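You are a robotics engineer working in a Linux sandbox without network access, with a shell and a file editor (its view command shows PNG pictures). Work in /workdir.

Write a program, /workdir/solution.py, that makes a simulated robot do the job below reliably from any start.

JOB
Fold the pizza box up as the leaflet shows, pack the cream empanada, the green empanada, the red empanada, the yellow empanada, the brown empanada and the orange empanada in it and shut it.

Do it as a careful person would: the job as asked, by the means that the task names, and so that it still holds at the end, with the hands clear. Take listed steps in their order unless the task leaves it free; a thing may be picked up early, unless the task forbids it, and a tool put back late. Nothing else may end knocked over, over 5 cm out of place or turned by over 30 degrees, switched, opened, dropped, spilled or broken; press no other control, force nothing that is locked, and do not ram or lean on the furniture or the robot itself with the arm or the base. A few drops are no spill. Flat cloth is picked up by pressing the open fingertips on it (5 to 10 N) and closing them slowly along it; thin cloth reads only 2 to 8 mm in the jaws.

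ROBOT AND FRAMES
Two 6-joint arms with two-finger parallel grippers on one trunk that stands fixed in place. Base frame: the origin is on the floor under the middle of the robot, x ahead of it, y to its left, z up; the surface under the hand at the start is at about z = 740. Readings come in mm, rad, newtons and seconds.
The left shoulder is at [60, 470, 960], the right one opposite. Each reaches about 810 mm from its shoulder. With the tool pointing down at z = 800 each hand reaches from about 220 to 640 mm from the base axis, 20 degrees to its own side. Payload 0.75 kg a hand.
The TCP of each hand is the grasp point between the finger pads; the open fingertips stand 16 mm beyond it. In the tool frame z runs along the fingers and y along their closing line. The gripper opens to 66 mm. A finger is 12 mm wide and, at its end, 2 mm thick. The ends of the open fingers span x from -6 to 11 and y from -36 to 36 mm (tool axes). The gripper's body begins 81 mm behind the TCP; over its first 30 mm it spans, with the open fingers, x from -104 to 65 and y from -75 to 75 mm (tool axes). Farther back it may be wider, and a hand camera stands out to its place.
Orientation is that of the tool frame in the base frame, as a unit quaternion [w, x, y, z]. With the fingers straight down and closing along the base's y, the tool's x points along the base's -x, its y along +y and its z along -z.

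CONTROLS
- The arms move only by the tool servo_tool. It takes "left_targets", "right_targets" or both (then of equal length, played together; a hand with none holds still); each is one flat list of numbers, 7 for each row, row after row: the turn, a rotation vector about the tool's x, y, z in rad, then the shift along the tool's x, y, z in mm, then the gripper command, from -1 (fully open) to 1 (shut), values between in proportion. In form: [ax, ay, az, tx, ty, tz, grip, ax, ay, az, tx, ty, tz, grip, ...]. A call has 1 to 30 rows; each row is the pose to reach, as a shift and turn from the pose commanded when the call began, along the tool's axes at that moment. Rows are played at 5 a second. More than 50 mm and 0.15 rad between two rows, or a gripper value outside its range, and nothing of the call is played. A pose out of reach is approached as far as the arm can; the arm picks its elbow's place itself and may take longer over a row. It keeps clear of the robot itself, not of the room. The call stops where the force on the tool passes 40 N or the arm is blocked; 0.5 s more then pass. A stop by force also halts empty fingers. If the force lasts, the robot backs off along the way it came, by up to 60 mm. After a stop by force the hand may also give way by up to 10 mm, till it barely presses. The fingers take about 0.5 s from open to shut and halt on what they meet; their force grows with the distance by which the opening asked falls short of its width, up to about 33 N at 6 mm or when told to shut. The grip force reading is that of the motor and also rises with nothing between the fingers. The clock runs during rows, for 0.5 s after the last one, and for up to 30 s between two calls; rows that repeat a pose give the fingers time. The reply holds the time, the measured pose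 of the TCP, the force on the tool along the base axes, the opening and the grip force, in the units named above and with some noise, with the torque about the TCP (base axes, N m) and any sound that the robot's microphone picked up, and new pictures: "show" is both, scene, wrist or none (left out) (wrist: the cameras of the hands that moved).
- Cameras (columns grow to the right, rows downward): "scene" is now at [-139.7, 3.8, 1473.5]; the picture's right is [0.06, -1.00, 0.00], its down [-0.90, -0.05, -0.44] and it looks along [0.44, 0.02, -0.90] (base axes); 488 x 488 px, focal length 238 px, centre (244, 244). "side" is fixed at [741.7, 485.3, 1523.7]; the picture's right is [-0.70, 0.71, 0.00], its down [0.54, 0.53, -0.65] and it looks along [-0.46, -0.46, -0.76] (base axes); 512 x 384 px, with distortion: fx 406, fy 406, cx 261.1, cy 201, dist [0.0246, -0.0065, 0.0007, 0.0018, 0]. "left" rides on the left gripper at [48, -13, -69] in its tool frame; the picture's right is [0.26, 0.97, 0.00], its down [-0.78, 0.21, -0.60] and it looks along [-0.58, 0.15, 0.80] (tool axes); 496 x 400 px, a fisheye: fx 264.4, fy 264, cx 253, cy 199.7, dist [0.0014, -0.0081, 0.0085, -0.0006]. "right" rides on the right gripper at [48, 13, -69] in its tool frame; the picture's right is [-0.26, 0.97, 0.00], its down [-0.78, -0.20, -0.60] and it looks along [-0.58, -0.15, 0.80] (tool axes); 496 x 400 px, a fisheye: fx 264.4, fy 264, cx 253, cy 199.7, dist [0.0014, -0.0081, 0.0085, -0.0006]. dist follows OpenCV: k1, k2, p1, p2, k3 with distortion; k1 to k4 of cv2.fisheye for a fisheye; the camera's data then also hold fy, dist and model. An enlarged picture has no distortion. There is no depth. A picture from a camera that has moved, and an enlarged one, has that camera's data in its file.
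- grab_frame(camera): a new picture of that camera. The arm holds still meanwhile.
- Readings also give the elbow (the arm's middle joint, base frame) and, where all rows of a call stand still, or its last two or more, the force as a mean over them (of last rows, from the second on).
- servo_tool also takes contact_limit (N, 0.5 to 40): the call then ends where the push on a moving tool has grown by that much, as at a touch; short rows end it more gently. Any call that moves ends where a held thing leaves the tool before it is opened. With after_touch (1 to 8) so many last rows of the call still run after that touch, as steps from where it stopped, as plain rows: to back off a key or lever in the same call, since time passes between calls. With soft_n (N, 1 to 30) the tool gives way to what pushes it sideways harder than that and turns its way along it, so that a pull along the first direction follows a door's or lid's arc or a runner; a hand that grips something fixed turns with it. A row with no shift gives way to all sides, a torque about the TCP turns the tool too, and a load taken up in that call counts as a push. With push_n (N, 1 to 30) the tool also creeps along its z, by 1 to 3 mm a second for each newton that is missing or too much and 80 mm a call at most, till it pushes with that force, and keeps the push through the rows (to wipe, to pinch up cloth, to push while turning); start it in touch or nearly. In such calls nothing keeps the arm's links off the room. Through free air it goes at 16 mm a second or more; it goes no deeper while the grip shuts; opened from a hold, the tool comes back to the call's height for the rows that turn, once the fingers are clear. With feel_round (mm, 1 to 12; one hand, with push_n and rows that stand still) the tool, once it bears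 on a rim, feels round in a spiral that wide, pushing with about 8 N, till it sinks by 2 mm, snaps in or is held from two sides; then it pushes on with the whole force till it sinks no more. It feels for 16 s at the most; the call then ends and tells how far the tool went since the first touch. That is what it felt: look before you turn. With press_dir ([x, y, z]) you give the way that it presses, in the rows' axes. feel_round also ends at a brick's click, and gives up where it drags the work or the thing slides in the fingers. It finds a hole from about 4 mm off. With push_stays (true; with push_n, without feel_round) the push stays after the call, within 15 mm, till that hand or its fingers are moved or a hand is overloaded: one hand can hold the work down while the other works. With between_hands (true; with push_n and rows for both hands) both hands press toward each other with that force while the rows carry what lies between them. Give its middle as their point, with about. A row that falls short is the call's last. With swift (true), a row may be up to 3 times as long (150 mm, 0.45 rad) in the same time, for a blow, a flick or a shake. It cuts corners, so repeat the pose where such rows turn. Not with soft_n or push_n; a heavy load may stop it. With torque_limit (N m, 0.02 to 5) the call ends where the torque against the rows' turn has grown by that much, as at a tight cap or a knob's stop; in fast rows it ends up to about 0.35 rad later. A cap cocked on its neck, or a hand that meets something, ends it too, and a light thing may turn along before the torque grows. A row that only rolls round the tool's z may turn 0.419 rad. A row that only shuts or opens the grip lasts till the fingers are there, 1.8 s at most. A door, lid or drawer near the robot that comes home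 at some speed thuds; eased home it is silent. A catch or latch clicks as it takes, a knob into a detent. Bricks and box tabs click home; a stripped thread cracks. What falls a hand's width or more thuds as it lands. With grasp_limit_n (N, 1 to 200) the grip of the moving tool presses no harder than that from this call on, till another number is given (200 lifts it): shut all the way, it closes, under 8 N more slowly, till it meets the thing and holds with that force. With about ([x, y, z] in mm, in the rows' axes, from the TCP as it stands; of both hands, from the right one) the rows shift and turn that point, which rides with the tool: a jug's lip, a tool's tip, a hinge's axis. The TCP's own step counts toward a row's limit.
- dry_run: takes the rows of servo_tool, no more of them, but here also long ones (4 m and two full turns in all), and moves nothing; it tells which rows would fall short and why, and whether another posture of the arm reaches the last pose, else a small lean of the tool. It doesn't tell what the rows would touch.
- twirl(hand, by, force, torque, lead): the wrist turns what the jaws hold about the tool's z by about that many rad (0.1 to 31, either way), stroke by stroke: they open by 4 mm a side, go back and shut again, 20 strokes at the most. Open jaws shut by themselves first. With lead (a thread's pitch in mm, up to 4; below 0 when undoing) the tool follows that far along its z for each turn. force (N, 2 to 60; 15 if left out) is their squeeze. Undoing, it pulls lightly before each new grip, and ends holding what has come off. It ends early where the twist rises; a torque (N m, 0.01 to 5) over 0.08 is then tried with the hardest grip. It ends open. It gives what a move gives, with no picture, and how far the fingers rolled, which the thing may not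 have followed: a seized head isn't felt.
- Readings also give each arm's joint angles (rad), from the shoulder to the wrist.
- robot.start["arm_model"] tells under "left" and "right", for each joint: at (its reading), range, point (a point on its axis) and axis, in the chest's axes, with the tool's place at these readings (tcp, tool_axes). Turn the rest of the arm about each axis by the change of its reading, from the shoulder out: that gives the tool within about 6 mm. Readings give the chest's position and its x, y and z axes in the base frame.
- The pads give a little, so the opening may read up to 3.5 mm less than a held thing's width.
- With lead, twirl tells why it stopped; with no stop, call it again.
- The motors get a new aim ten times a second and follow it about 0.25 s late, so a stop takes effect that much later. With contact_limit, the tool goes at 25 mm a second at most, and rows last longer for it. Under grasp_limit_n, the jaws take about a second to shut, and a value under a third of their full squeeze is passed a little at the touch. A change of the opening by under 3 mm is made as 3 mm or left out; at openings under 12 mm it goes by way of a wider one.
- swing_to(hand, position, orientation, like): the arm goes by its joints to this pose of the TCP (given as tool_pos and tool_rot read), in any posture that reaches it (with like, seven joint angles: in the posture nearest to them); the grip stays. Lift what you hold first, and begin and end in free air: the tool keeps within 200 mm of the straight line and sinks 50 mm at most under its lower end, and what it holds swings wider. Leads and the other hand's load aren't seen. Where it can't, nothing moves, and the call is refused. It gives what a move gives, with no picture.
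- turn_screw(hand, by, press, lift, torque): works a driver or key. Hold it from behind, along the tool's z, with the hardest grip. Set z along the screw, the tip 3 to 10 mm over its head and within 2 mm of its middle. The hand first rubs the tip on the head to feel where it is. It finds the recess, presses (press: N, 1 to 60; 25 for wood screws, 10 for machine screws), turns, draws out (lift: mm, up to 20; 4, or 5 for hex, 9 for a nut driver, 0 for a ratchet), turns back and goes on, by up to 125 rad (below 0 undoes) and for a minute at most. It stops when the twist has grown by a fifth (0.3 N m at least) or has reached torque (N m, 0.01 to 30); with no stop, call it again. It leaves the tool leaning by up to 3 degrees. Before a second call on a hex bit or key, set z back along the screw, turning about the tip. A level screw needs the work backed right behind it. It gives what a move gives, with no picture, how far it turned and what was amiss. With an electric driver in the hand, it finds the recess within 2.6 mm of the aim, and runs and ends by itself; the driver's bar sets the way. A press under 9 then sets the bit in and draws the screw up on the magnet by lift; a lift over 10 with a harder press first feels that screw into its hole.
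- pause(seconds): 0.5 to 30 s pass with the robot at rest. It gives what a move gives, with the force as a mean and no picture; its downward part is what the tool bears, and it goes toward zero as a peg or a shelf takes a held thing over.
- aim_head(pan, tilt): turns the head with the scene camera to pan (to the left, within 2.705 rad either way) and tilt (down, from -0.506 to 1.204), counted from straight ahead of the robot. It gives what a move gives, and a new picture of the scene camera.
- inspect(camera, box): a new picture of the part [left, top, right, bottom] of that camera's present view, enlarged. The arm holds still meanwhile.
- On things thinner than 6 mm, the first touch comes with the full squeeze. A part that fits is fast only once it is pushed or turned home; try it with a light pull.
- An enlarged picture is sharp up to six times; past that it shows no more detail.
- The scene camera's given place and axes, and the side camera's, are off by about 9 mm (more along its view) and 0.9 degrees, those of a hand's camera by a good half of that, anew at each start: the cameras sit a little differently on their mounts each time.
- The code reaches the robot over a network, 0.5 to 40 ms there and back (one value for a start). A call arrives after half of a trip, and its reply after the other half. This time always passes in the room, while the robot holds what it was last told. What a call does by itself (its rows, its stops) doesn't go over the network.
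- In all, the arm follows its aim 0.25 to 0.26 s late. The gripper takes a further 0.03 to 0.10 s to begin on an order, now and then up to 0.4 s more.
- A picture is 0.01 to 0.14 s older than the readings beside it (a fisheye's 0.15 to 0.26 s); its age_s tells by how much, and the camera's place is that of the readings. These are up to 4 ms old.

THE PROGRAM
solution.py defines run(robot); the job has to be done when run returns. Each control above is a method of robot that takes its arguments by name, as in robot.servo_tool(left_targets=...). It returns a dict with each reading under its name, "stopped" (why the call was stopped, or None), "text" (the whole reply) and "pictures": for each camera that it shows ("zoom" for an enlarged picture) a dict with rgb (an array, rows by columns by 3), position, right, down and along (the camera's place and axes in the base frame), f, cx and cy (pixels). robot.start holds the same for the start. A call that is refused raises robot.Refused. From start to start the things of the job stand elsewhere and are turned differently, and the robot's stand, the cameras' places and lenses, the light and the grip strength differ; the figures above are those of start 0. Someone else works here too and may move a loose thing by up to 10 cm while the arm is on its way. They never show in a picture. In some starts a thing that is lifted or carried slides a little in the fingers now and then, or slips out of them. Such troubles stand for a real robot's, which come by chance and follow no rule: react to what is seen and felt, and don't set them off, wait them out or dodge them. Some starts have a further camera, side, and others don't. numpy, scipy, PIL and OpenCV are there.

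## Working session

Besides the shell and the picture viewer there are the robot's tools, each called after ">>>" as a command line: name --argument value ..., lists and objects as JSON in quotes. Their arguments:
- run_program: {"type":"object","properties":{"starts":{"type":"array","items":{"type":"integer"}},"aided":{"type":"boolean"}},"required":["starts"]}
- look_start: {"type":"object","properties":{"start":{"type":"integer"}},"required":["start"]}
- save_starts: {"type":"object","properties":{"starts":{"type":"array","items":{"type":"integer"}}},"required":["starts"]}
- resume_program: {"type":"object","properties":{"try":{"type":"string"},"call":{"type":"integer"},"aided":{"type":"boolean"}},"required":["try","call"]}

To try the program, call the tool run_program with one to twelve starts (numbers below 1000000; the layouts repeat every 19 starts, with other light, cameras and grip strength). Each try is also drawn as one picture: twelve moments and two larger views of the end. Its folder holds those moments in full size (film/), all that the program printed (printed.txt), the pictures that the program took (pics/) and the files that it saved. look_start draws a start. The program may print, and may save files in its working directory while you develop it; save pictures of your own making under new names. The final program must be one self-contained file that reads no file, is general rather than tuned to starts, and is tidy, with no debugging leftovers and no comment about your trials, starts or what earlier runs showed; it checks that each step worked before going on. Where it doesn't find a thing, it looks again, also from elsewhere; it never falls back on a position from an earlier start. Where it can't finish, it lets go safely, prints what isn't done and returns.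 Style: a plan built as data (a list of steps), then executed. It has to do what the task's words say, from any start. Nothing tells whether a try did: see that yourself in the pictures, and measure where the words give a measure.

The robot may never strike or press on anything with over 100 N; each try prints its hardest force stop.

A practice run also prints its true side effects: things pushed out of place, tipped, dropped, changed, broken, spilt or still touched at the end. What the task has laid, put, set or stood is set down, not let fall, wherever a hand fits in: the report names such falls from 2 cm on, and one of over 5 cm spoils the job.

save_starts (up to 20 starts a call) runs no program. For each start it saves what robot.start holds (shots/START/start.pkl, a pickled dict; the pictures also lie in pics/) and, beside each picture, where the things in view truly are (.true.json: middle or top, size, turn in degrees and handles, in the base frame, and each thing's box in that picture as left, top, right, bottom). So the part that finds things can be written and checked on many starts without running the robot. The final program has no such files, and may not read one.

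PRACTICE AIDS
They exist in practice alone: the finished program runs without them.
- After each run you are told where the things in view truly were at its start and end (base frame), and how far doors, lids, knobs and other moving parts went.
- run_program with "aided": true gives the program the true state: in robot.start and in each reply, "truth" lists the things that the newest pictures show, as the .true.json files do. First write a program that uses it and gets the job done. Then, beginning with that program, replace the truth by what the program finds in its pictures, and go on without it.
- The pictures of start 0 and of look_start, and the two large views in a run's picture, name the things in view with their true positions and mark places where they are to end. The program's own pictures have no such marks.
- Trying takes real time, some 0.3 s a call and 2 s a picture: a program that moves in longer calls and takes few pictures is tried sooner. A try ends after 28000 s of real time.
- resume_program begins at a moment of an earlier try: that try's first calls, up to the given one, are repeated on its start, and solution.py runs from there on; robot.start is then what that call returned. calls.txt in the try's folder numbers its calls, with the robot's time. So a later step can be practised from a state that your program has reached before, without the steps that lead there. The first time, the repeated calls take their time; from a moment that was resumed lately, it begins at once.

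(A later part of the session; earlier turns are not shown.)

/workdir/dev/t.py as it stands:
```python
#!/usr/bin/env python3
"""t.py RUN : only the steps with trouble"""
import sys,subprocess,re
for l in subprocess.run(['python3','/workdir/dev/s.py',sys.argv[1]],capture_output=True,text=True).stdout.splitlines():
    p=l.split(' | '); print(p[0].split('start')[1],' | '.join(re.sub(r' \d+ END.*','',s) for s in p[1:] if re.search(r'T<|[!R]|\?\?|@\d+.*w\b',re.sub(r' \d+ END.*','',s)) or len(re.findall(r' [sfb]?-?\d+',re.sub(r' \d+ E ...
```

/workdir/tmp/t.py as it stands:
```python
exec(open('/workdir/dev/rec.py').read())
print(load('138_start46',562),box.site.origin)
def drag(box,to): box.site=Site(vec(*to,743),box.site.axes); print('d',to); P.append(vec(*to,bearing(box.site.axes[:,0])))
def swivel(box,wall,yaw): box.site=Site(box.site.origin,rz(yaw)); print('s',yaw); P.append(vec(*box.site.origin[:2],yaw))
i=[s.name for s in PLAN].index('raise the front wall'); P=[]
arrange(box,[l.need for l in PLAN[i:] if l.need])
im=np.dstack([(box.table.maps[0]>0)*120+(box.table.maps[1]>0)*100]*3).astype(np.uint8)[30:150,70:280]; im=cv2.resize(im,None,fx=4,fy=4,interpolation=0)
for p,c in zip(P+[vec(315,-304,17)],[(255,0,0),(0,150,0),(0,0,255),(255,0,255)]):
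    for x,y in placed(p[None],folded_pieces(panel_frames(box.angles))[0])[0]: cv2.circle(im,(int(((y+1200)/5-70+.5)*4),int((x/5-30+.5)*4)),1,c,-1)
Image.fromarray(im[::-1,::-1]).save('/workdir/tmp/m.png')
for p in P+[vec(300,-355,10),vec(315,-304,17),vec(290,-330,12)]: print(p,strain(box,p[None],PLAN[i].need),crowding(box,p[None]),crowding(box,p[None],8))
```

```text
truly, at the start (base frame, mm): pizza box middle [418.0, -178.0, 742.0], turned -171.0 degrees; empanada middle [518.0, 296.0, 754.0], turned -158.0 degrees; pizza box inside top [418.0, -180.0, 743.0], turned -171.0 degrees; empanada middle [612.0, 326.0, 754.0], turned -168.0 degrees; empanada middle [542.0, 221.0, 754.0], turned -165.0 degrees; empanada middle [636.0, 252.0, 754.0], turned -155.0 degrees; empanada middle [566.0, 147.0, 754.0], turned -157.0 degrees; empanada middle [660.0, 177.0, 754.0], turned -166.0 degrees; pizza box right front ear middle [274.0, -66.0, 742.0], turned to -0.0 degrees (shut 90.0, open 0.0); pizza box front wall middle [399.0, -49.0, 742.0], turned to -0.0 degrees (shut 90.0, open 0.0); pizza box right side middle [294.0, -197.0, 742.0], turned to -0.0 degrees (shut 90.0, open 0.0); pizza box wall top middle [395.0, -22.0, 742.0], turned to 0.0 degrees (shut 90.0, open 0.0); pizza box inner wall middle [390.0, 5.0, 742.0], turned to 0.0 degrees (shut 90.0, open 0.0); pizza box left front ear middle [522.0, -29.0, 742.0], turned to -0.0 degrees (shut 90.0, open 0.0); pizza box left side middle [542.0, -160.0, 742.0], turned to -0.0 degrees (shut 90.0, open 0.0); pizza box right back ear middle [314.0, -326.0, 742.0], turned to -0.0 degrees (shut 90.0, open 0.0)
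truly, at the end (base frame, mm): pizza box middle [362.0, -29.0, 741.0], turned -179.0 degrees; empanada middle [390.0, -24.0, 754.0], turned 109.0 degrees; pizza box inside top [362.0, -31.0, 743.0], turned -179.0 degrees; empanada middle [612.0, 326.0, 754.0], turned -168.0 degrees; empanada middle [542.0, 221.0, 754.0], turned -165.0 degrees; empanada middle [636.0, 252.0, 754.0], turned -155.0 degrees; empanada middle [566.0, 147.0, 754.0], turned -157.0 degrees; empanada middle [660.0, 177.0, 754.0], turned -166.0 degrees; pizza box lid flap middle [365.0, -388.0, 819.0], turned to 51.8 degrees (shut 90.0, open 0.0); pizza box wall top middle [361.0, 74.0, 790.0], turned to 86.1 degrees (shut 90.0, open 0.0); baking sheet middle [588.0, 238.0, 744.0], turned -162.0 degrees; pizza box right lid wing middle [268.0, -281.0, 797.0], turned to 93.1 degrees (shut 90.0, open 0.0); pizza box front wall middle [361.0, 77.0, 766.0], turned to 89.4 degrees (shut 90.0, open 0.0); pizza box right front ear middle [288.0, 73.0, 766.0], turned to 89.6 degrees (shut 90.0, open 0.0); pizza box inner wall middle [361.0, 70.0, 766.0], turned to 93.0 degrees (shut 90.0, open 0.0); pizza box left front ear middle [433.0, 75.0, 766.0], turned to 89.6 degrees (shut 90.0, open 0.0)
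truly, parts that move: pizza box right front ear turns from 90 (shut) to 0 (open) degrees: -0 at the start, -46.9 to 149.6 on the way, 89.6 at the end; pizza box front wall turns from 90 (shut) to 0 (open) degrees: -0 at the start, -11.9 to 90.6 on the way, 89.4 at the end; pizza box right side turns from 90 (shut) to 0 (open) degrees: -0 at the start, -0.1 to 151.5 on the way, 89 at the end; pizza box wall top turns from 90 (shut) to 0 (open) degrees: 0 at the start, 0 to 87.2 on the way, 86.1 at the end; pizza box inner wall turns from 90 (shut) to 0 (open) degrees: 0 at the start, 0 to 134.2 on the way, 93 at the end; pizza box left front ear turns from 90 (shut) to 0 (open) degrees: -0 at the start, -31.3 to 130.5 on the way, 89.6 at the end; pizza box left side turns from 90 (shut) to 0 (open) degrees: -0 at the start, -0.1 to 149.1 on the way, 89.8 at the end; pizza box right back ear turns from 90 (shut) to 0 (open) degrees: -0 at the start, -46.7 to 172 on the way, 90.6 at the end
Stopped, because the cream empanada is not to be seen. Not done: pack the cream empanada; 
4 troubles

start 122: the program ran to its end; ended at 1914 s after 1308 calls; force stops 2, the hardest at 40 N; side effects: none; picture: runs/155_start122/film.png
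truly, at the start (base frame, mm): pizza box middle [410.0, -341.0, 742.0], turned 173.0 degrees; empanada middle [356.0, 41.0, 756.0], turned -160.0 degrees; pizza box inside top [410.0, -343.0, 743.0], turned 173.0 degrees; empanada middle [451.0, 69.0, 755.0], turned -170.0 degrees; empanada middle [378.0, -34.0, 756.0], turned -167.0 degrees; empanada middle [473.0, -6.0, 756.0], turned -157.0 degrees; empanada middle [400.0, -109.0, 757.0], turned -159.0 degrees; empanada middle [494.0, -81.0, 757.0], turned -168.0 degrees; baking sheet middle [425.0, -19.0, 746.0], turned -164.0 degrees; pizza box right side middle [285.0, -326.0, 742.0], turned to 0.0 degrees (shut 90.0, open 0.0); pizza box front wall middle [426.0, -211.0, 742.0], turned to 0.0 degrees (shut 90.0, open 0.0); pizza box wall top middle [429.0, -184.0, 742.0], turned to -0.0 degrees (shut 90.0, open 0.0); pizza box right front ear middle [301.0, -195.0, 742.0], turned to -0.0 degrees (shut 90.0, open 0.0); pizza box inner wall middle [432.0, -157.0, 742.0], turned to -0.0 degrees (shut 90.0, open 0.0); pizza box left side middle [535.0, -356.0, 742.0], turned to -0.0 degrees (shut 90.0, open 0.0); pizza box back wall middle [395.0, -471.0, 742.0], turned to 0.0 degrees (shut 90.0, open 0.0)
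truly, at the end (base frame, mm): pizza box middle [333.0, -242.0, 741.0], turned -180.0 degrees; empanada middle [382.0, -293.0, 753.0], turned -89.0 degrees; pizza box inside top [333.0, -244.0, 743.0], turned -180.0 degrees; empanada middle [288.0, -282.0, 753.0], turned -88.0 degrees; empanada middle [336.0, -298.0, 753.0], turned 90.0 degrees; empanada middle [385.0, -201.0, 753.0], turned -91.0 degrees; empanada middle [333.0, -210.0, 753.0], turned -88.0 degrees; empanada middle [283.0, -201.0, 753.0], turned -91.0 degrees; right succulent trough middle [585.0, 485.0, 798.0], turned -90.0 degrees; pizza box back wall middle [334.0, -350.0, 766.0], turned to 87.5 degrees (shut 90.0, open 0.0); pizza box right back ear middle [259.0, -346.0, 766.0], turned to 89.6 degrees (shut 90.0, open 0.0); pizza box left back ear middle [408.0, -345.0, 766.0], turned to 89.4 degrees (shut 90.0, open 0.0); pizza box lid middle [333.0, -249.0, 786.0], turned to 94.4 degrees (shut 90.0, open 0.0)
truly, parts that move: pizza box right side turns from 90 (shut) to 0 (open) degrees: 0 at the start, -0.1 to 154.6 on the way, 89.6 at the end; pizza box front wall turns from 90 (shut) to 0 (open) degrees: 0 at the start, -4.7 to 90.6 on the way, 89.5 at the end; pizza box wall top turns from 90 (shut) to 0 (open) degrees: -0 at the start, -0.1 to 83.3 on the way, 81.6 at the end; pizza box right front ear turns from 90 (shut) to 0 (open) degrees: -0 at the start, -51.7 to 145.4 on the way, 89.6 at the end; pizza box inner wall turns from 90 (shut) to 0 (open) degrees: -0 at the start, -0 to 136.2 on the way, 97.5 at the end; pizza box left side turns from 90 (shut) to 0 (open) degrees: -0 at the start, -0.1 to 152.7 on the way, 89.8 at the end; pizza box back wall turns from 90 (shut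) to 0 (open) degrees: 0 at the start, -2.1 to 90.6 on the way, 87.5 at the end; pizza box left front ear turns from 90 (shut) to 0 (open) degrees: -0 at the start, -44.4 to 131.4 on the way, 89.6 at the end
1 troubles

start 127: the program ran to its end; ended at 1992 s after 1379 calls; force stops 2, the hardest at 43 N; side effects: none; picture: runs/155_start127/film.png
truly, at the start (base frame, mm): pizza box middle [342.0, -364.0, 741.0], turned 163.0 degrees; empanada middle [469.0, 148.0, 754.0], turned 176.0 degrees; pizza box inside top [342.0, -365.0, 743.0], turned 163.0 degrees; empanada middle [566.0, 135.0, 754.0], turned 166.0 degrees; empanada middle [458.0, 71.0, 754.0], turned 169.0 degrees; empanada middle [556.0, 57.0, 754.0], turned 179.0 degrees; empanada middle [447.0, -6.0, 754.0], turned 177.0 degrees; empanada middle [545.0, -20.0, 754.0], turned 168.0 degrees; pizza box left side middle [462.0, -400.0, 741.0], turned to 0.0 degrees (shut 90.0, open 0.0); pizza box front wall middle [380.0, -238.0, 741.0], turned to -0.0 degrees (shut 90.0, open 0.0); pizza box left front ear middle [500.0, -273.0, 741.0], turned to -0.0 degrees (shut 90.0, open 0.0); pizza box leaflet middle [618.0, -408.0, 873.0], turned -97.0 degrees; pizza box wall top middle [388.0, -212.0, 741.0], turned to 0.0 degrees (shut 90.0, open 0.0); pizza box inner wall middle [395.0, -186.0, 741.0], turned to 0.0 degrees (shut 90.0, open 0.0); pizza box right side middle [222.0, -327.0, 741.0], turned to 0.0 degrees (shut 90.0, open 0.0); baking sheet middle [507.0, 66.0, 744.0], turned 172.0 degrees
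truly, at the end (base frame, mm): pizza box middle [303.0, -136.0, 741.0], turned 174.0 degrees; empanada middle [350.0, -196.0, 753.0], turned 84.0 degrees; pizza box inside top [303.0, -138.0, 743.0], turned 174.0 degrees; empanada middle [247.0, -181.0, 753.0], turned 85.0 degrees; empanada middle [299.0, -187.0, 753.0], turned 84.0 degrees; empanada middle [365.0, -102.0, 753.0], turned 84.0 degrees; empanada middle [311.0, -94.0, 753.0], turned -93.0 degrees; empanada middle [260.0, -98.0, 753.0], turned 84.0 degrees; right succulent trough middle [485.0, 535.0, 798.0], turned -90.0 degrees; pizza box leaflet middle [638.0, -415.0, 873.0], turned -99.0 degrees
truly, parts that move: pizza box left side turns from 90 (shut) to 0 (open) degrees: 0 at the start, -0.1 to 160 on the way, 89.9 at the end; pizza box front wall turns from 90 (shut) to 0 (open) degrees: -0 at the start, -6.8 to 91.1 on the way, 89.5 at the end; pizza box left front ear turns from 90 (shut) to 0 (open) degrees: -0 at the start, -71.6 to 140.8 on the way, 89.6 at the end; pizza box wall top turns from 90 (shut) to 0 (open) degrees: 0 at the start, -0.2 to 82.8 on the way, 81.7 at the end; pizza box inner wall turns from 90 (shut) to 0 (open) degrees: 0 at the start, 0 to 132.3 on the way, 97.4 at the end; pizza box right side turns from 90 (shut) to 0 (open) degrees: 0 at the start, -0.1 to 142.8 on the way, 89.5 at the end; pizza box back wall turns from 90 (shut) to 0 (open) degrees: -0 at the start, -1.9 to 90.6 on the way, 87.5 at the end; pizza box lid turns from 90 (shut) to 0 (open) degrees: 0 at the start, -3.8 to 94.4 on the way, 94.4 at the end
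1 troubles

start 128: the program ran to its end; ended at 1389 s after 950 calls; force stops 2, the hardest at 40 N; side effects: none; picture: runs/155_start128/film.png
truly, at the start (base frame, mm): pizza box middle [379.0, -256.0, 742.0], turned 167.0 degrees; empanada middle [325.0, 106.0, 756.0], turned -159.0 degrees; pizza box inside top [379.0, -258.0, 743.0], turned 167.0 degrees; empanada middle [419.0, 134.0, 755.0], turned -169.0 degrees; empanada middle [347.0, 31.0, 757.0], turned -166.0 degrees; empanada middle [442.0, 59.0, 756.0], turned -156.0 degrees; empanada middle [369.0, -44.0, 757.0], turned -158.0 degrees; empanada middle [464.0, -16.0, 757.0], turned -167.0 degrees; pizza box front wall middle [409.0, -129.0, 742.0], turned to 0.0 degrees (shut 90.0, open 0.0); pizza box right side middle [257.0, -227.0, 742.0], turned to 0.0 degrees (shut 90.0, open 0.0); pizza box wall top middle [416.0, -102.0, 742.0], turned to -0.0 degrees (shut 90.0, open 0.0); pizza box right front ear middle [288.0, -99.0, 742.0], turned to -0.0 degrees (shut 90.0, open 0.0); baking sheet middle [394.0, 46.0, 746.0], turned -163.0 degrees; pizza box inner wall middle [422.0, -76.0, 742.0], turned to -0.0 degrees (shut 90.0, open 0.0); pizza box left side middle [502.0, -285.0, 742.0], turned to -0.0 degrees (shut 90.0, open 0.0); pizza box back wall middle [349.0, -384.0, 742.0], turned to 0.0 degrees (shut 90.0, open 0.0)
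truly, at the end (base frame, mm): pizza box middle [378.0, -314.0, 742.0], turned -169.0 degrees; empanada middle [320.0, 76.0, 754.0], turned -159.0 degrees; pizza box inside top [378.0, -315.0, 743.0], turned -169.0 degrees; empanada middle [418.0, 119.0, 754.0], turned -175.0 degrees; empanada middle [343.0, 2.0, 754.0], turned -166.0 degrees; empanada middle [438.0, 31.0, 754.0], turned -156.0 degrees; empanada middle [366.0, -72.0, 754.0], turned -158.0 degrees; empanada middle [461.0, -43.0, 754.0], turned -167.0 degrees; pizza box right lid wing middle [316.0, -591.0, 742.0], turned to 0.1 degrees (shut 90.0, open 0.0); pizza box right back ear middle [324.0, -436.0, 767.0], turned to 75.9 degrees (shut 90.0, open 0.0); pizza box lid middle [429.0, -565.0, 741.0], turned to 0.0 degrees (shut 90.0, open 0.0); pizza box lid flap middle [453.0, -683.0, 742.0], turned to 0.4 degrees (shut 90.0, open 0.0); pizza box back wall middle [404.0, -442.0, 742.0], turned to -0.0 degrees (shut 90.0, open 0.0); right succulent trough middle [585.0, 535.0, 798.0], turned -90.0 degrees; pizza box left back ear middle [477.0, -408.0, 768.0], turned to 70.3 degrees (shut 90.0, open 0.0); pizza box left lid wing middle [543.0, -545.0, 742.0], turned to 0.1 degrees (shut 90.0, open 0.0)
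truly, parts that move: pizza box front wall turns from 90 (shut) to 0 (open) degrees: 0 at the start, -6.8 to 90.9 on the way, 51.4 at the end; pizza box right side turns from 90 (shut) to 0 (open) degrees: 0 at the start, -0.1 to 152.5 on the way, 86.1 at the end; pizza box wall top turns from 90 (shut) to 0 (open) degrees: -0 at the start, -0.3 to 73.9 on the way, 36.4 at the end; pizza box right front ear turns from 90 (shut) to 0 (open) degrees: -0 at the start, -50.8 to 140.6 on the way, 84.2 at the end; pizza box inner wall turns from 90 (shut) to 0 (open) degrees: -0 at the start, -0.2 to 138.4 on the way, 75.2 at the end; pizza box left side turns from 90 (shut) to 0 (open) degrees: -0 at the start, -0 to 145.8 on the way, 84.4 at the end; pizza box back wall turns from 90 (shut) to 0 (open) degrees: 0 at the start, -3 to 8.4 on the way, -0 at the end; pizza box left front ear turns from 90 (shut) to 0 (open) degrees: -0 at the start, -26.8 to 135.9 on the way, 82.9 at the end
Stopped, because the front wall has fallen back. Not done: roll the front wall over; tuck 
6 troubles

start 131: the program ran to its end; ended at 1815 s after 1217 calls; force stops 2, the hardest at 40 N; side effects: none; picture: runs/155_start131/film.png
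truly, at the start (base frame, mm): pizza box middle [407.0, -245.0, 741.0], turned 175.0 degrees; empanada middle [455.0, 90.0, 754.0], turned -120.0 degrees; pizza box inside top [407.0, -247.0, 743.0], turned 175.0 degrees; empanada middle [510.0, 172.0, 754.0], turned -130.0 degrees; empanada middle [520.0, 47.0, 754.0], turned -127.0 degrees; empanada middle [575.0, 129.0, 754.0], turned -117.0 degrees; empanada middle [584.0, 3.0, 754.0], turned -119.0 degrees; empanada middle [639.0, 85.0, 754.0], turned -128.0 degrees; pizza box front wall middle [419.0, -115.0, 741.0], turned to -0.0 degrees (shut 90.0, open 0.0); pizza box wall top middle [421.0, -88.0, 741.0], turned to 0.0 degrees (shut 90.0, open 0.0); pizza box right side middle [282.0, -234.0, 741.0], turned to 0.0 degrees (shut 90.0, open 0.0); pizza box right front ear middle [294.0, -102.0, 741.0], turned to -0.0 degrees (shut 90.0, open 0.0); pizza box inner wall middle [423.0, -61.0, 741.0], turned to 0.0 degrees (shut 90.0, open 0.0); pizza box left side middle [532.0, -257.0, 741.0], turned to 0.0 degrees (shut 90.0, open 0.0); pizza box left front ear middle [544.0, -125.0, 741.0], turned to -0.0 degrees (shut 90.0, open 0.0); pizza box back wall middle [395.0, -376.0, 741.0], turned to -0.0 degrees (shut 90.0, open 0.0)
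truly, at the end (base frame, mm): pizza box middle [327.0, -72.0, 741.0], turned -177.0 degrees; empanada middle [382.0, -110.0, 753.0], turned -86.0 degrees; pizza box inside top [327.0, -74.0, 743.0], turned -177.0 degrees; empanada middle [281.0, -118.0, 753.0], turned -87.0 degrees; empanada middle [331.0, -118.0, 753.0], turned -88.0 degrees; empanada middle [380.0, -24.0, 753.0], turned -95.0 degrees; empanada middle [327.0, -25.0, 753.0], turned -85.0 degrees; empanada middle [276.0, -32.0, 753.0], turned 107.0 degrees; right succulent trough middle [635.0, 535.0, 798.0], turned -90.0 degrees; pizza box wall top middle [323.0, 31.0, 790.0], turned to 79.2 degrees (shut 90.0, open 0.0)
truly, parts that move: pizza box front wall turns from 90 (shut) to 0 (open) degrees: -0 at the start, -4.8 to 90.6 on the way, 89.5 at the end; pizza box wall top turns from 90 (shut) to 0 (open) degrees: 0 at the start, -0.1 to 80.5 on the way, 79.2 at the end; pizza box right side turns from 90 (shut) to 0 (open) degrees: 0 at the start, -0.1 to 148 on the way, 91.1 at the end; pizza box right front ear turns from 90 (shut) to 0 (open) degrees: -0 at the start, -27.9 to 147.2 on the way, 89.6 at the end; pizza box inner wall turns from 90 (shut) to 0 (open) degrees: 0 at the start, 0 to 138.3 on the way, 99.8 at the end; pizza box left side turns from 90 (shut) to 0 (open) degrees: 0 at the start, -0.1 to 148.3 on the way, 89.1 at the end; pizza box left front ear turns from 90 (shut) to 0 (open) degrees: -0 at the start, -28.4 to 138.7 on the way, 89.6 at the end; pizza box back wall turns from 90 (shut) to 0 (open) degrees: -0 at the start, -1.1 to 91.1 on the way, 90.1 at the end
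1 troubles
```

```bash
cd /workdir && python3 dev/t.py 155; wc -l src/*.py; cat src/g_plan.py
```

```text
100  rns@234 s28 f62 f82 f92 | poe@978 T<orange empanada is not>
102  rfs@88 s21 s44 f76 f88 | rns@260 s30 f62 f80 f88 | fiwu@477 s21 s27 f55 f80
106  tnbei@300RR 65 | rfw@456 T<front wall does not st> | rfw1@489! T<hands press too hard a> | sl@1071????
107  rfs@82 s25 s37 f70 f87 | rns@255 s32 f68 f78 f80! f84 | sl@1112??
110  rns@242 s31! f70 f87 | rfwo@524? T<front wall has not loc> | rfwo1@597 T<front wall has fallen > | rfwo2@632? T<front wall has fallen > | rfwo3@682 T<front wall has fallen >
111  rfs@115 s25 s41 f72 f87 | sns@233! s28 | rns@264! s12! s30 f58! f83
113  lfbe@22 s1 s1 s0 s1 s15 | rns@316 s32! f64 f86 | rfw@613! T<front wall does not st> | sl@1224??
117  pce@820 T<mpanada has slipped> | pce1@838 T<cream empanada is not > | pce2@845 T<cream empanada is not > | pce3@849 T<cream empanada is not >
122  rfs@141 s25 s43 f76!! f89 | rns@355 s31 f65 f79 f89 | bbwu@824 T<back crease has not gi> | sl@1246??
127  rfwo@615?R! | ffi@970R b54 | sl@1246?!w T<box is not where it wa> | sl1@1309w?????
128  dbcos@25 T<sheet still lies on th> | rfs@186 s24 s46 f69! f87 | rfw@654 T<front wall does not st> | rfwo@737!? T<front wall has not loc> | rfwo1@825 T<front wall has fallen > | rfwo2@858 T<front wall has fallen > | rfwo3@905 T<front wall has fallen >
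131  rns@216 s28 f50 f68!! f79 T<near side does not sta> | sl@1117??
   345 src/a_arm.py
   279 src/b_see.py
   296 src/c_box.py
   298 src/d_fold.py
   454 src/e_lock.py
   245 src/f_pack.py
    80 src/g_plan.py
  1997 total


# ---------------------------------------------------------------- the plan

Step = collections.namedtuple('Step', 'name need act arguments', defaults=[()])


def side_steps(side, end, beyond, nearest):
    """The long crease is too stiff to start from flat, so the side is first lifted by a raised ear."""
    ear, corner, edge = (vec(*FLAPS[f'{side} {part}'][2]) for part in (f'{end} ear', 'corner', 'side'))
    out = np.sign(edge) * (1, 0)
    need = Need([corner + beyond * out, edge + beyond * out], clear=[(-out[0] * u, v) for u, v in ((120, 215), (135, 160), (147, -200), (147, -340))],
                firm=[corner + 9 * out, edge + 9 * out, ear * (1, 1.07)], nearest=nearest)
    return [Step(f'lift the {side} {end} ear', need, fold, (f'{side} {end} ear', 12)),
            Step(f'start the {side} side', need, fold, (f'{side} corner', 9)),
            Step(f'raise the {side} side', need, fold, (f'{side} side', 82, 165))]


def wing_steps(side, e, wrist):
    flat = Need([(e * 180, v) for v in (-315, -275)], clear=[(-e * 128, v) for v in (100, -100, -350)], firm=[(e * 100, -295)],
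                nearest=350 + 110 * e)
    return [Step(f'bend the {side} wing up', Need([(e * 160, -310), wrist]), bend, (f'{side} wing', 28, 112)),
            Step(f'fold the {side} wing in', flat, fold, (f'{side} wing', 87, 180))]


PLAN = [
    Step('find the blank', None, survey),
    Step('draw the blank clear of the sheet', None, free_blank),
    Step('make room beside the sheet', None, nudge_sheet),
    *side_steps('far', 'back', 9, 440),
    *side_steps('near', 'front', 19, 240),
    Step('turn the near front ear in', Need([(-148, 65)], nearest=270), turn_in, (Ear, 'near front ear', 62)),
    Step('turn the near back ear in', Need([(-148, -65)], nearest=290), turn_in, (Ear, 'near back ear', 56)),
    Step('turn the far back ear in', Need([(148, -65)]), turn_in, (Ear, 'far back ear', 56)),
    Step('turn the far front ear in', Need([(148, 65)]), turn_in, (Ear, 'far front ear', 62)),
    Step('crease the inner wall', Need([(-20, 218), (20, 218), (140, -30)], [(-20, 205), (20, 205), (0, 170)]), crease_inner),
    Step('fold the inner wall up', Need([(-20, 218), (20, 218)]), fold, ('inner', 62, 135)),
    Step('raise the front wall', Need([(70, 10), (-70, 10)], [(-20, 195), (20, 195), (0, 150)]), raise_front),
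    Step('roll the front wall over', Need([(130, 70), (-70, 0)], AT_FRONT, firm=[(-72, 105), (-72, 0)]), roll_over),
    Step('tuck the far back ear in', Need([(135, -86), (-50, -86)]), turn_in, (Tuck, 'far back ear', 84)),
    Step('tuck the near back ear in', Need([(-110, -86), (70, -86)]), turn_in, (Tuck, 'near back ear', 84)),
    Step('bend the back wall up', Need([(-60, -140), (70, -140), (-100, -330)], AT_FRONT + [(-10, 10)]), tip_tray),
    Step('raise the back wall', None, raise_back),
    *wing_steps('far', 1, (215, -465)),
    *wing_steps('near', -1, (-190, -400)),
    Step('fold the flap in', Need([*AT_LID, (0, -490)]), bend, ('flap', 46, 118)),
    Step('slide the box to the sheet', Need([(-90, -60), (-90, 60), (70, -60), *AT_LID], AT_FRONT + [(0, -44)], stretch=.25), Box.search),
    *(Step(f'pack the {colour} empanada', None, pack, (colour,)) for colour in COLOURS),
    Step('count the empanadas', None, count),
    Step('shut the lid', None, shut),
    Step('slide the sheet back', None, return_sheet),
]
TRIES = 4


def run(robot):
    rig = Rig(robot)
    box = Box(rig)
    for number, step in enumerate(PLAN):
        for attempt in range(TRIES):
            try:
                begin(box, step, attempt)  # DEV
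                if attempt and box.table:
                    box.search()
                if step.need:
                    arrange(box, [later.need for later in PLAN[number:] if later.need])
                step.act(box, *step.arguments)
                break
            except (Stuck, robot.Refused) as trouble:
                reason = trouble
                log('TROUBLE', trouble)  # DEV
                for arm in rig.arms[::-1]:
                    arm.withdraw()
        else:
            print(f'Stopped, because {reason}. Not done: ' + '; '.join(step.name for step in PLAN[number:]) + '.')
            break
    for arm in rig.arms:
        with contextlib.suppress(Stuck, robot.Refused):
            arm.park()
    finish(box)  # DEV
```

```bash
cd /workdir && cat src/e_lock.py
```

```text
# ---------------------------------------------------------------- rolling the front wall over

FORK = 25
AT_FRONT = [(-45, 135), (-10, 115)]
AT_LID = [(-60, -370), (70, -370)]


def on_panel(angles, name, v, z=-CARD):
    """Where a point of a panel's middle line gets to: how far out from the front crease and how high."""
    R, t = panel_frames(angles)[name]
    return (R @ vec(0, v, z) + t - FRONT)[1:]


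class Helper:
    """The left hand at a place along the front wall. Its places are counted outward and upward from the wall's crease."""

    def __init__(self, box, along=-10, least_lean=46, out=-14):
        self.box, self.arm, self.along = box, box.rig.left, along
        self.site, choices = box.site_for(self.arm).sub(FRONT), []
        for self.lean in range(least_lean, 60, 3):
            choices.append((min(self.arm.ease([self.pose(out, z, 0) for z in (25, 70)])[0], .15) - self.lean / 400, self.lean))
        _, self.lean = max(choices)
        way = self.pose(53, 140), self.pose(40, 90, lean=50), self.pose(4, 28, lean=50), self.pose(-14, 60), self.pose(40, 90)
        _, posture = self.arm.ease([a.blend(b, t) for a, b in zip(way, way[1:]) for t in (0, .25, .5, .75)])
        self.site = box.sight(self.arm, (along, 160), rx(-self.lean) @ DOWN, posture, 140).sub(FRONT)

    def pose(self, out, z, w=0, push=0, press=0, tipped=0, lean=0):
        Q, hinge, R = rx(tipped), BACK - FRONT, rx(-max(self.lean, lean, tipped and 36 + tipped / 2)) @ DOWN
        return self.site.pose(hinge + Q @ (vec(self.along, out, z) - hinge), R, w, 1, Q @ vec(0, -push, -press))

    def tip(self):
        return self.site.local(self.arm.now().tip(1))

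    def hold_down(self):
        """The fingertips bear on the flat inner wall, just beyond its crease."""
        self.arm.go(self.pose(63, 60), self.pose(63, 16), free=True)
        self.arm.bear(self.arm.touch(self.pose(63 + .6 * (63 - self.tip()[1]), 8, press=22)))

    def lift_wall(self):
        """Slides the lower fingertip up to the fold under the inner wall and carries that fold up."""
        def at_fold(angle, radius, push=0, lift=0):
            Q, R = rx(angle), rx(-min(self.lean, 42 + angle / 3)) @ DOWN
            return self.site.pose(Q @ (self.along, radius, -CARD), R, OPEN, 1, Q @ (0, -push, lift))
        self.arm.go(at_fold(0, 90).moved(Z * 110), at_fold(0, 115).moved(Z * 45), at_fold(0, 80).moved(Z * 14), free=True)
        self.site.origin[2] += self.arm.touch(at_fold(0, 70).moved(Z * 6)).p[2] - at_fold(0, 70).p[2]
        for way in ([at_fold(0, 68, 3, -3), at_fold(0, 54, 13, -2)],
                    [at_fold(angle, 54, 14, lift) for angle, lift in ((3, 4), (10, 7), (20, 7), (32, 5))]):
            if self.arm.go(*way, step=4.5) not in (None, 'out of reach'):
                raise Stuck('the hands press too hard at the front wall')
        self.arm.go(*(at_fold(angle, radius, push, 4) for angle, radius, push in ((45, 54, 10), (60, 53, 7), (78, 51, 5))), step=6)
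        self.arm.go(at_fold(65, 62), at_fold(50, 70), at_fold(40, 110), step=10, free=True)

    def steer(self, out, *to):
        """Shifts the hand till the wall stands just short of upright; any farther, and it wedges in between the sides."""
        for _ in range(4):
            self.arm.go(self.pose(out, *to), step=3, rows=2, jaw_step=5)
            off = self.box.glance(vec(0, 50, 20), 180)['front'] - 87
            if -4 < off < 4.5:
                break
            out += np.clip(.7 * off, -7, 7)
        return out

    def hold(self):
        """The upper fingertip bears on the inner wall, which keeps the front wall up and the floor down."""
        w, gap = FORK / cosd(self.lean), FORK * sind(self.lean) / cosd(self.lean)
        self.arm.go(self.pose(85, 70, OPEN), self.pose(72, 12, OPEN), free=True)
        self.arm.go(self.pose(42, 14, OPEN), self.pose(25, 34, OPEN, 2.5), self.pose(7, 40, OPEN, 5), step=5)
        out = self.steer(5, 40, OPEN, 5)
        self.arm.go(self.pose(out, 66 - gap, w, 4), jaw_step=5)
        for z, push, press in ((56, 3, 6), (48, 2, 10), (44, 1, 14), (42, 1, 18)):
            if self.box.angles['inner'] < 96:
                out = self.steer(out, z - gap, w, push, press)

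    def over_ridge(self):
        self.arm.go(self.pose(6, 20, 56), self.pose(30, 40, 56), self.pose(30, 75, 30), self.pose(-15, 62), free=True)
        self.arm.go(self.pose(-15, 46, 0, 1, 6), step=5)

    def press_ridge(self, force):
        return self.arm.bear(self.pose(-15, min(self.tip()[2], 52), 0, force / 8, force), 37)

    def back_up(self):
        """Keeps the box from sliding, the hand lying low under the flap's way."""
        self.arm.go(*(self.pose(*to, lean=50) for to in ((40, 90), (30, 30), (4, 28))), free=True)

    def leave(self):
        now = self.arm.now()
        self.arm.go(*(Pose(now.p + self.site.axes @ by, now.R, now.w) for by in ((0, 0, 3), (0, 4, 9), (0, 50, 35), (-20, 110, 120))), free=True)


class Anchor:
    """The right hand's fingertips hold the blank down, the hand leaning away from the front wall."""

    def __init__(self, box, at):
        self.arm, self.at = box.rig.right, at
        self.site = box.sight(self.arm, at, DOWN)

    def pose(self, z, press=0):
        return self.site.pose((*self.at, z), rx(27) @ DOWN, 6, -1, (0, 0, -press))

    def press(self, force=28):
        self.arm.go(self.pose(80), self.pose(20), free=True)
        self.arm.bear(self.arm.touch(self.pose(8, force)))

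    def lift(self):
        self.arm.go(self.pose(0), self.pose(12), step=3)
        self.arm.go(self.pose(100), free=True)


class Roll:
    """The right hand rolls the front wall over the ears and squeezes it till its tabs click into the floor."""

    def __init__(self, box):
        self.rig, self.arm = box.rig, box.rig.right
        self.site = box.sight(self.arm, (60, -20), DOWN, high=130).sub(FRONT)

    def pose(self, out, z, w, press=0, pull=0, lean=0, jaw=None):
        return self.site.pose((64, out, z), rx(lean) @ ry(8) @ DOWN, w, -1, (0, pull, -press), jaw=jaw)

    def tip(self):
        return self.site.local(self.arm.now().tip(-1))

    def straddle(self, angles):
        """Comes down with one finger behind the front wall, while the other turns the inner wall down."""
        out, z = on_panel(angles, 'inner', 197)
        self.arm.go(self.pose(out, 90, 50), self.pose(out, z + 8, 50), step=15, free=True)
        self.arm.go(self.pose(out, z, 48, 8), step=4)
        for press in (10, 12, 15, 18, 22, 26, 26):
            z = min(self.tip()[2], 58) - 5
            if z > 19:
                out = -np.sqrt(39 ** 2 - (54 - z) ** 2)
                self.arm.go(self.pose(out, z, 6 - out + max(z - 40, 0), press, press / 8), rows=3)
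        if self.tip()[2] > 36:
            raise Stuck('the inner wall does not go down')

    def pinch(self):
        """Holds the two walls together low down and lightly, since a hard squeeze would keep the ridge from flattening."""
        self.arm.go(*(self.pose(3 - max(jaw, 10), 15, max(jaw, 10), 7, jaw=jaw) for jaw in (21, 16, 12, 7)), rows=3)
        self.rig.call('pause', seconds=1.5)
        if not 7.5 < self.arm.now().w < 18:
            raise Stuck('the fingers have missed the front wall')

    def squeeze(self, jaw, lean=0):
        """With a lean the pinch is rolled inward, which draws the inner wall down."""
        _, out, z = self.site.local(self.arm.now().tip())
        w = max(jaw, 10)
        self.arm.go(*(self.pose(out - w / 2, z - by / 3, w, 5, lean=by, jaw=jaw) for by in (0, lean, 0)), rows=4)

    def ease(self, w):
        _, out, z = self.site.local(self.arm.now().tip())
        self.arm.go(self.pose(out - w / 2 - 1, z, w), rows=4)

    def let_go(self):
        self.ease(16)
        self.ease(34)
        self.arm.go(self.pose(self.tip()[1], 70, 34), self.pose(-70, 130, OPEN), free=True)


def tip_forward(box):
    """The left hand holds the inner wall down while the right one swings the tray up by a side."""
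    box.sight(box.rig.right, (0, -60), DOWN)
    helper = Helper(box, 0, 25, 63)
    helper.hold_down()
    handle = Handle(box, SIDES, vec(0, 161, 0), -X, 48)
    box.doubts.update(inner=(0, 50))
    handle.take()
    handle.swing(0, 48, 4)
    box.rig.call('pause', seconds=2)
    handle.swing(48, 26, 2)
    helper.leave()
    handle.swing(26, 0)
    handle.let_go(0)
    box.search()


def crease_inner(box):
    """A crease that is too stiff for one hand is started with both."""
    try:
        fold(box, 'inner', 8, tries=2)
    except Stuck:
        tip_forward(box)
        fold(box, 'inner', 8, tries=2)


def raise_front(box):
    if box.angles['front'] < 17:
        anchor = Anchor(box, (0, 10))
        anchor.press(24)
        helper = Helper(box, 0)
        box.doubts.update({'front': (0, 70), 'inner': (50, 90), 'far front ear': (50, 100), 'near front ear': (50, 100)})
        helper.lift_wall()
        helper.leave()
        anchor.lift()
        box.sight(box.rig.right, (0, 60), DOWN)
    if box.angles['front'] < 17:
        raise Stuck('the front wall does not stay up')


def roll_over(box):
    rig = box.rig
    if box.angles['front'] < 80:
        rig.clicks, anchor = 0, Anchor(box, (-50, 0))
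        anchor.press(22)
        helper = Helper(box, -55)
        box.angles.update({'front': 86, 'top': 4, 'far front ear': 90, 'near front ear': 90})
        box.doubts = {'front': (20, 104), 'inner': (55, 135)}
        helper.hold()
        anchor.lift()
    else:
        helper = Helper(box, -55)
    roll = Roll(box)
    box.doubts.update(front=(0, 96), top=(0, 90), inner=(50, 120))
    if box.angles['front'] < 76:
        raise Stuck('the front wall has fallen back')
    roll.straddle(box.angles)
    roll.pinch()
    helper.over_ridge()
    for force, jaw, lean in ((33, 13, 0), (35, 0, 12), (35, 13, 0), (36, 7, -6), (36, 15, 0)):
        if rig.clicks < 2:
            helper.press_ridge(force)
        if rig.clicks < 2:
            roll.squeeze(jaw, lean)
    roll.let_go()
    helper.leave()
    box.angles.update({name: 90 for name in PANELS if name in ('top', 'inner') or 'front' in name or 'side' in name})
    box.doubts = {'front': (40, 92)}
    box.sight(rig.right, (0, 0), DOWN)
    if box.angles['front'] < 80 or not rig.clicks:
        box.doubts.update({'far side': (70, 90), 'near side': (70, 90), 'front': (0, 92), 'top': (0, 90), 'inner': (50, 120)})
        raise Stuck('the front wall has not locked')
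    rig.left.park()


# ---------------------------------------------------------------- the back wall and the lid

def tip_tray(box):
    """Starts the back crease: the right hand holds the back wall down, the left swings the tray up and back."""
    anchor, helper, start = Anchor(box, (-10, -140)), Helper(box), max(box.angles['back'], 0)
    anchor.press()
    box.doubts.update(back=(0, 40))
    helper.arm.go(helper.pose(60, 70, 40, tipped=start), helper.pose(25, 30, 40, tipped=start), free=True)
    helper.arm.go(helper.pose(2, 30, 40, 8, tipped=start), step=5)
    tipped = [helper.pose(0, 30, 40, 9, tipped=angle) for angle in np.arange(start, 67 + start, 6)]
    while len(tipped) > 6 and helper.arm.ease(tipped)[0] < .08:
        tipped.pop()
    helper.arm.go(*tipped[1:], *tipped[-1:] * 8, *tipped[:4:-1], helper.pose(0, 30, 40, 3, tipped=24), step=10)
    anchor.lift()
    helper.arm.go(*(helper.pose(0, 30, 40, tipped=angle) for angle in (16, 8, 0)), helper.pose(40, 35, 40), step=6, free=True)
    helper.leave()
    box.sight(box.rig.right, (0, -200), DOWN)
    if box.angles['back'] < 8:
        raise Stuck('the back crease has not given')


class Pinch:
    """The right hand takes a wing or the flap of the raised lid by its faces."""

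    def __init__(self, box, name):
        self.box, self.arm, self.name, side = box, box.rig.right, name, np.sign(PANELS[name][1][0])
        self.edge, self.depth = (vec(137 * side, -310, -CARD / 2), -24 * side * X) if side else (vec(0, -398, -CARD / 2), 26 * Y)
        self.site, choices = box.site_for(self.arm), []
        for skew, flip in itertools.product((30, 22, 38, 14), (0, 180 * side)):
            self.attitude = rz(skew * side) @ rx(90) @ DOWN @ rz(flip)
            poses = [self.pose(0, 60, 55), *(self.pose(angle, CARD) for angle in range(40, 121, 20))]
            ease, posture = self.arm.ease(poses)
            blocked = not all(pose.clears_platform() for pose in poses)
            choices.append((min(ease, .25) - (skew - 30) ** 2 / 1600 + .1 * poses[3].R[2, 0] - .3 * blocked, self.attitude, posture))
        ease, self.attitude, self.posture = max(choices, key=first)
        self.ease = ease  # DEV
        if ease < -.4:
            raise Stuck(f'the {name} is out of reach')

    def sight(self):
        self.box.doubt('back', 6, 6)
        upright = self.pose(80, OPEN)
        R = turn(np.cross(upright.R[:, 2], -Z), np.degrees(np.arccos(-upright.R[2, 2])) / 2) @ upright.R
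        self.site = self.box.sight(self.arm, (self.edge[0], -340), R, self.posture, 200)
        return self.box.angles[self.name]

    def pose(self, angle, w, off=0, back=None, press=0):
        """Over a low flap the hand is kept steeper than the card, so that it clears the table."""
        angles = {**self.box.angles, 'back': back or self.box.angles['back']}
        (R, t), (Q, _) = (panel_frames({**angles, self.name: fold})[self.name] for fold in (angle, max(angle, 38)))
        at = R @ self.edge + t + Q @ (self.depth - off * self.attitude[:, 2] + Z * max(38 - angle, 0) / 3)
        return self.site.pose(at, Q @ self.attitude, w, force=-press * Z, jaw=0 if w == CARD else w)

    def take(self):
        angle = self.box.angles[self.name]
        w = 60 if angle < 30 else 38
        self.arm.go(self.pose(angle, w, 55).moved(Z * 50), self.pose(angle, w, 55), free=True)
        self.arm.go(self.pose(angle, w), step=14, free=True)
        self.arm.go(*[self.pose(max(angle, 38), CARD)] * 2, rows=4)
        if self.arm.now().w < .8:
            raise Stuck(f'the fingers have missed the {self.name}')

    def let_go(self, angle, back=None):
        self.arm.go(self.pose(angle, 26, 0, back), self.pose(angle, 26, 70, back), rows=3, free=True)

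    def bend(self, end):
        self.take()
        self.log = 'w%.1f g%.0f' % (self.arm.now().w, self.arm.grip())  # DEV
        self.arm.go(*(self.pose(angle, CARD) for angle in np.linspace(max(self.box.angles[self.name], 38), end, 9)))
        self.log += ' to %.0f w%.1f g%.0f F%s' % (end, self.arm.now().w, self.arm.grip(), np.round(self.arm.force()))  # DEV
        self.arm.go(*(self.pose(angle, CARD) for angle in np.linspace(end, end / 2, 5)), turn_step=8)
        self.let_go(end / 2)

    def swing_lid(self):
        """Swings the lid up about the back crease and lays it down again."""
        angle = max(self.box.angles[self.name], 38)
        self.take()
        backs = (*np.linspace(self.box.angles['back'], 80, 10), *[80] * 8, *np.linspace(70, 30, 5))
        self.arm.go(*(self.pose(min(angle, 124 - back), CARD, 0, back, max(back - 50, 0) / 8) for back in backs), step=14)
        self.let_go(angle, 30)


def bend(box, name, wanted, end):
    pinch = Pinch(box, name)
    angle = pinch.sight()
    for more in (0, 10, 20):
        if angle > wanted:
            return
        box.doubts[name] = (0, 90)
        pinch.bend(end + more)
        angle = pinch.sight()
        log(name, pinch.log, '=> %.0f' % angle, brief())  # DEV
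    if angle <= wanted:
        raise Stuck(f'the {name} does not stay bent')


def raise_back(box):
    """A back wall that has sprung back too far is swung up by the lid, while the left hand keeps the box from sliding."""
    if box.angles['back'] < 17:
        arrange(box, [Need([*AT_LID, (0, -490)], AT_FRONT)])
        helper, pinch = Helper(box), Pinch(box, 'flap')
        pinch.sight()
        helper.back_up()
        box.doubts.update(back=(0, 60), lid=(0, 24), flap=(0, 40))
        pinch.swing_lid()
        helper.leave()
        box.search()
        box.doubts = {}
    if box.angles['back'] < 10:
        raise Stuck('the back wall does not stay up')


class Lid:
    """The right hand brings the lid over and holds it by its rear edge; the left one guides the flap in and presses it home."""

    # back wall, lid, how far along the lid the fingertip bears, the hand's lean, the opening
    RISE = ((30, 0, 175, 59), (55, 0, 165, 62), (78, 10, 145, 58), (88, 26, 118, 50, 15), (90, 45, 85, 35, 45))
    LOWER = ((90, 45, 50, 28, OPEN), (90, 60, 44, 30, OPEN), (90, 63, 48, 34, 58))

    def __init__(self, box):
        self.box, self.arm, self.helper, self.gap = box, box.rig.right, Helper(box, least_lean=31), 22
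        self.site = box.sight(self.arm, (0, -60), rx(20) @ DOWN, high=max(170, box.rig.overhead - TABLE - 40))

    def pose(self, back, lid, along, lean, w=0, off=0, press=0):
        out, z = on_panel({'back': back, 'lid': lid}, 'lid', -155 - along, -CARD - off)
        return self.site.pose(FRONT + (0, out, max(z, 19)), rx(lean) @ DOWN, w, 1, -press * Z)

    def bring_over(self):
        """A lid whose crease has given before is pushed close to that crease, so that the back wall stands up first."""
        arm, back, lid = self.arm, self.box.angles['back'], self.box.angles['lid']
        low = min(back + lid - 4, 16)
        beside, below, rise = (low, 0, 290, 53, 0, 30), (low, 0, 178, 57, 0, 34), self.RISE
        if lid > 20:
            beside, below, rise = (back, lid, 25, 40, 0, 60), (back, lid, 16, 40, 0, 14), ((72, 45, 16, 40), (90, 45, 18, 35, 0, 0, 4))
        self.helper.back_up()
        above = self.pose(*beside)
        arm.go(above.moved(Z * (arm.goal.p - above.p)), above, self.pose(*below), turn_step=7, free=True)
        arm.go(*(self.pose(*to) for to in rise), step=14)
        arm.go(*(self.pose(*to) for to in self.LOWER), step=5)
        self.measure(self.gap)

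    def measure(self, expected):
        """Finds by how many degrees the lid gapes."""
        box = self.box
        box.angles.update(back=89, lid=91 - expected)
        box.doubts = {'back': (68, 92), 'lid': (44, 100), 'flap': (20, 110)}
        box.glance(vec(0, 0, 40), 200)
        self.gap, self.helper.site = 180 - box.angles['back'] - box.angles['lid'], box.site_for(self.helper.arm).sub(FRONT)

    def hold_at(self, gap):
        for _ in range(4):
            if abs(self.gap - gap) > 2:
                by = np.clip(self.gap - gap, -12, 12)
                self.arm.go(self.arm.goal.moved(-Z * .85 * by), rows=3, step=2)
                self.measure(self.gap - by)
            if self.arm.force()[2] > 20:
                break
        return abs(self.gap - gap) < 5

    def bear_down(self, force):
        hold = self.arm.goal
        self.arm.bear(Pose((*hold.p[:2], self.arm.now().p[2]), hold.R, hold.w, self.pose(*self.LOWER[-1], press=force).load), rounds=2)

    def flap_edge(self):
        return on_panel(self.box.angles, 'flap', -398)

    def tuck(self):
        """The side of the left finger takes the flap's edge in over the ridge, and the edge slides down it as down a shoehorn."""
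        helper = self.helper
        if not self.hold_at(20):
            raise Stuck('the lid does not come down')
        out, z = self.flap_edge()
        helper.arm.go(helper.pose(55, helper.tip()[2], lean=45), helper.pose(55, z), helper.pose(out + 8, z - 3), free=True)
        helper.arm.go(helper.pose(out - 10, z - 20, 0, 1), helper.pose(-17, 62, 0, 2), step=4)
        self.measure(self.gap - 3)
        helper.arm.go(helper.pose(-16, 46, 0, 1.5), step=4)
        for force in (20, 26, 31):
            self.bear_down(force)
            self.measure(12)
            if self.gap < 12:
                break
        helper.arm.go(helper.pose(-14, 56, 0, 1.5), helper.pose(0, 60), helper.pose(40, 62), step=4, free=True)
        self.measure(2)
        return self.gap < 2 or (self.gap < 11 and self.flap_edge()[0] < 5)

    def press_home(self):
        helper = self.helper
        helper.arm.go(helper.pose(20, 100), helper.pose(-30, 90), free=True)
        helper.arm.go(helper.pose(-30, 51), helper.pose(-30, 49, press=8), step=5)
        helper.arm.go(helper.pose(-30, 60), step=3)

    def leave(self):
        hold = self.arm.now()
        self.arm.go(*(hold.moved(self.site.axes @ by) for by in ((0, -8, 10), (0, -20, 50))), step=3)
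        self.arm.go(hold.moved(self.site.axes @ (0, -120, 150)), free=True)
        self.helper.leave()


def is_shut(box):
    view = box.head.zoom(box.site.origin, 200)
    return (box.angles['back'] + box.angles['lid'] > 177
            and all(spot(view, colour, box.site.world(slot), 20)[0] < .33 for colour, slot in SLOTS.items()))


def shut(box):
    if is_shut(box):
        return
    lid = Lid(box)
    try:
        lid.bring_over()
        if any(lid.tuck() for _ in range(3)):
            lid.press_home()
        lid.leave()
        lid.measure(0)
        if not is_shut(box):
            raise Stuck('the lid does not stay shut')
    except Stuck:
        box.angles.update(back=54, lid=54)
        box.doubts = {'back': (30, 92), 'lid': (30, 96), 'flap': (20, 100)}
        raise
```

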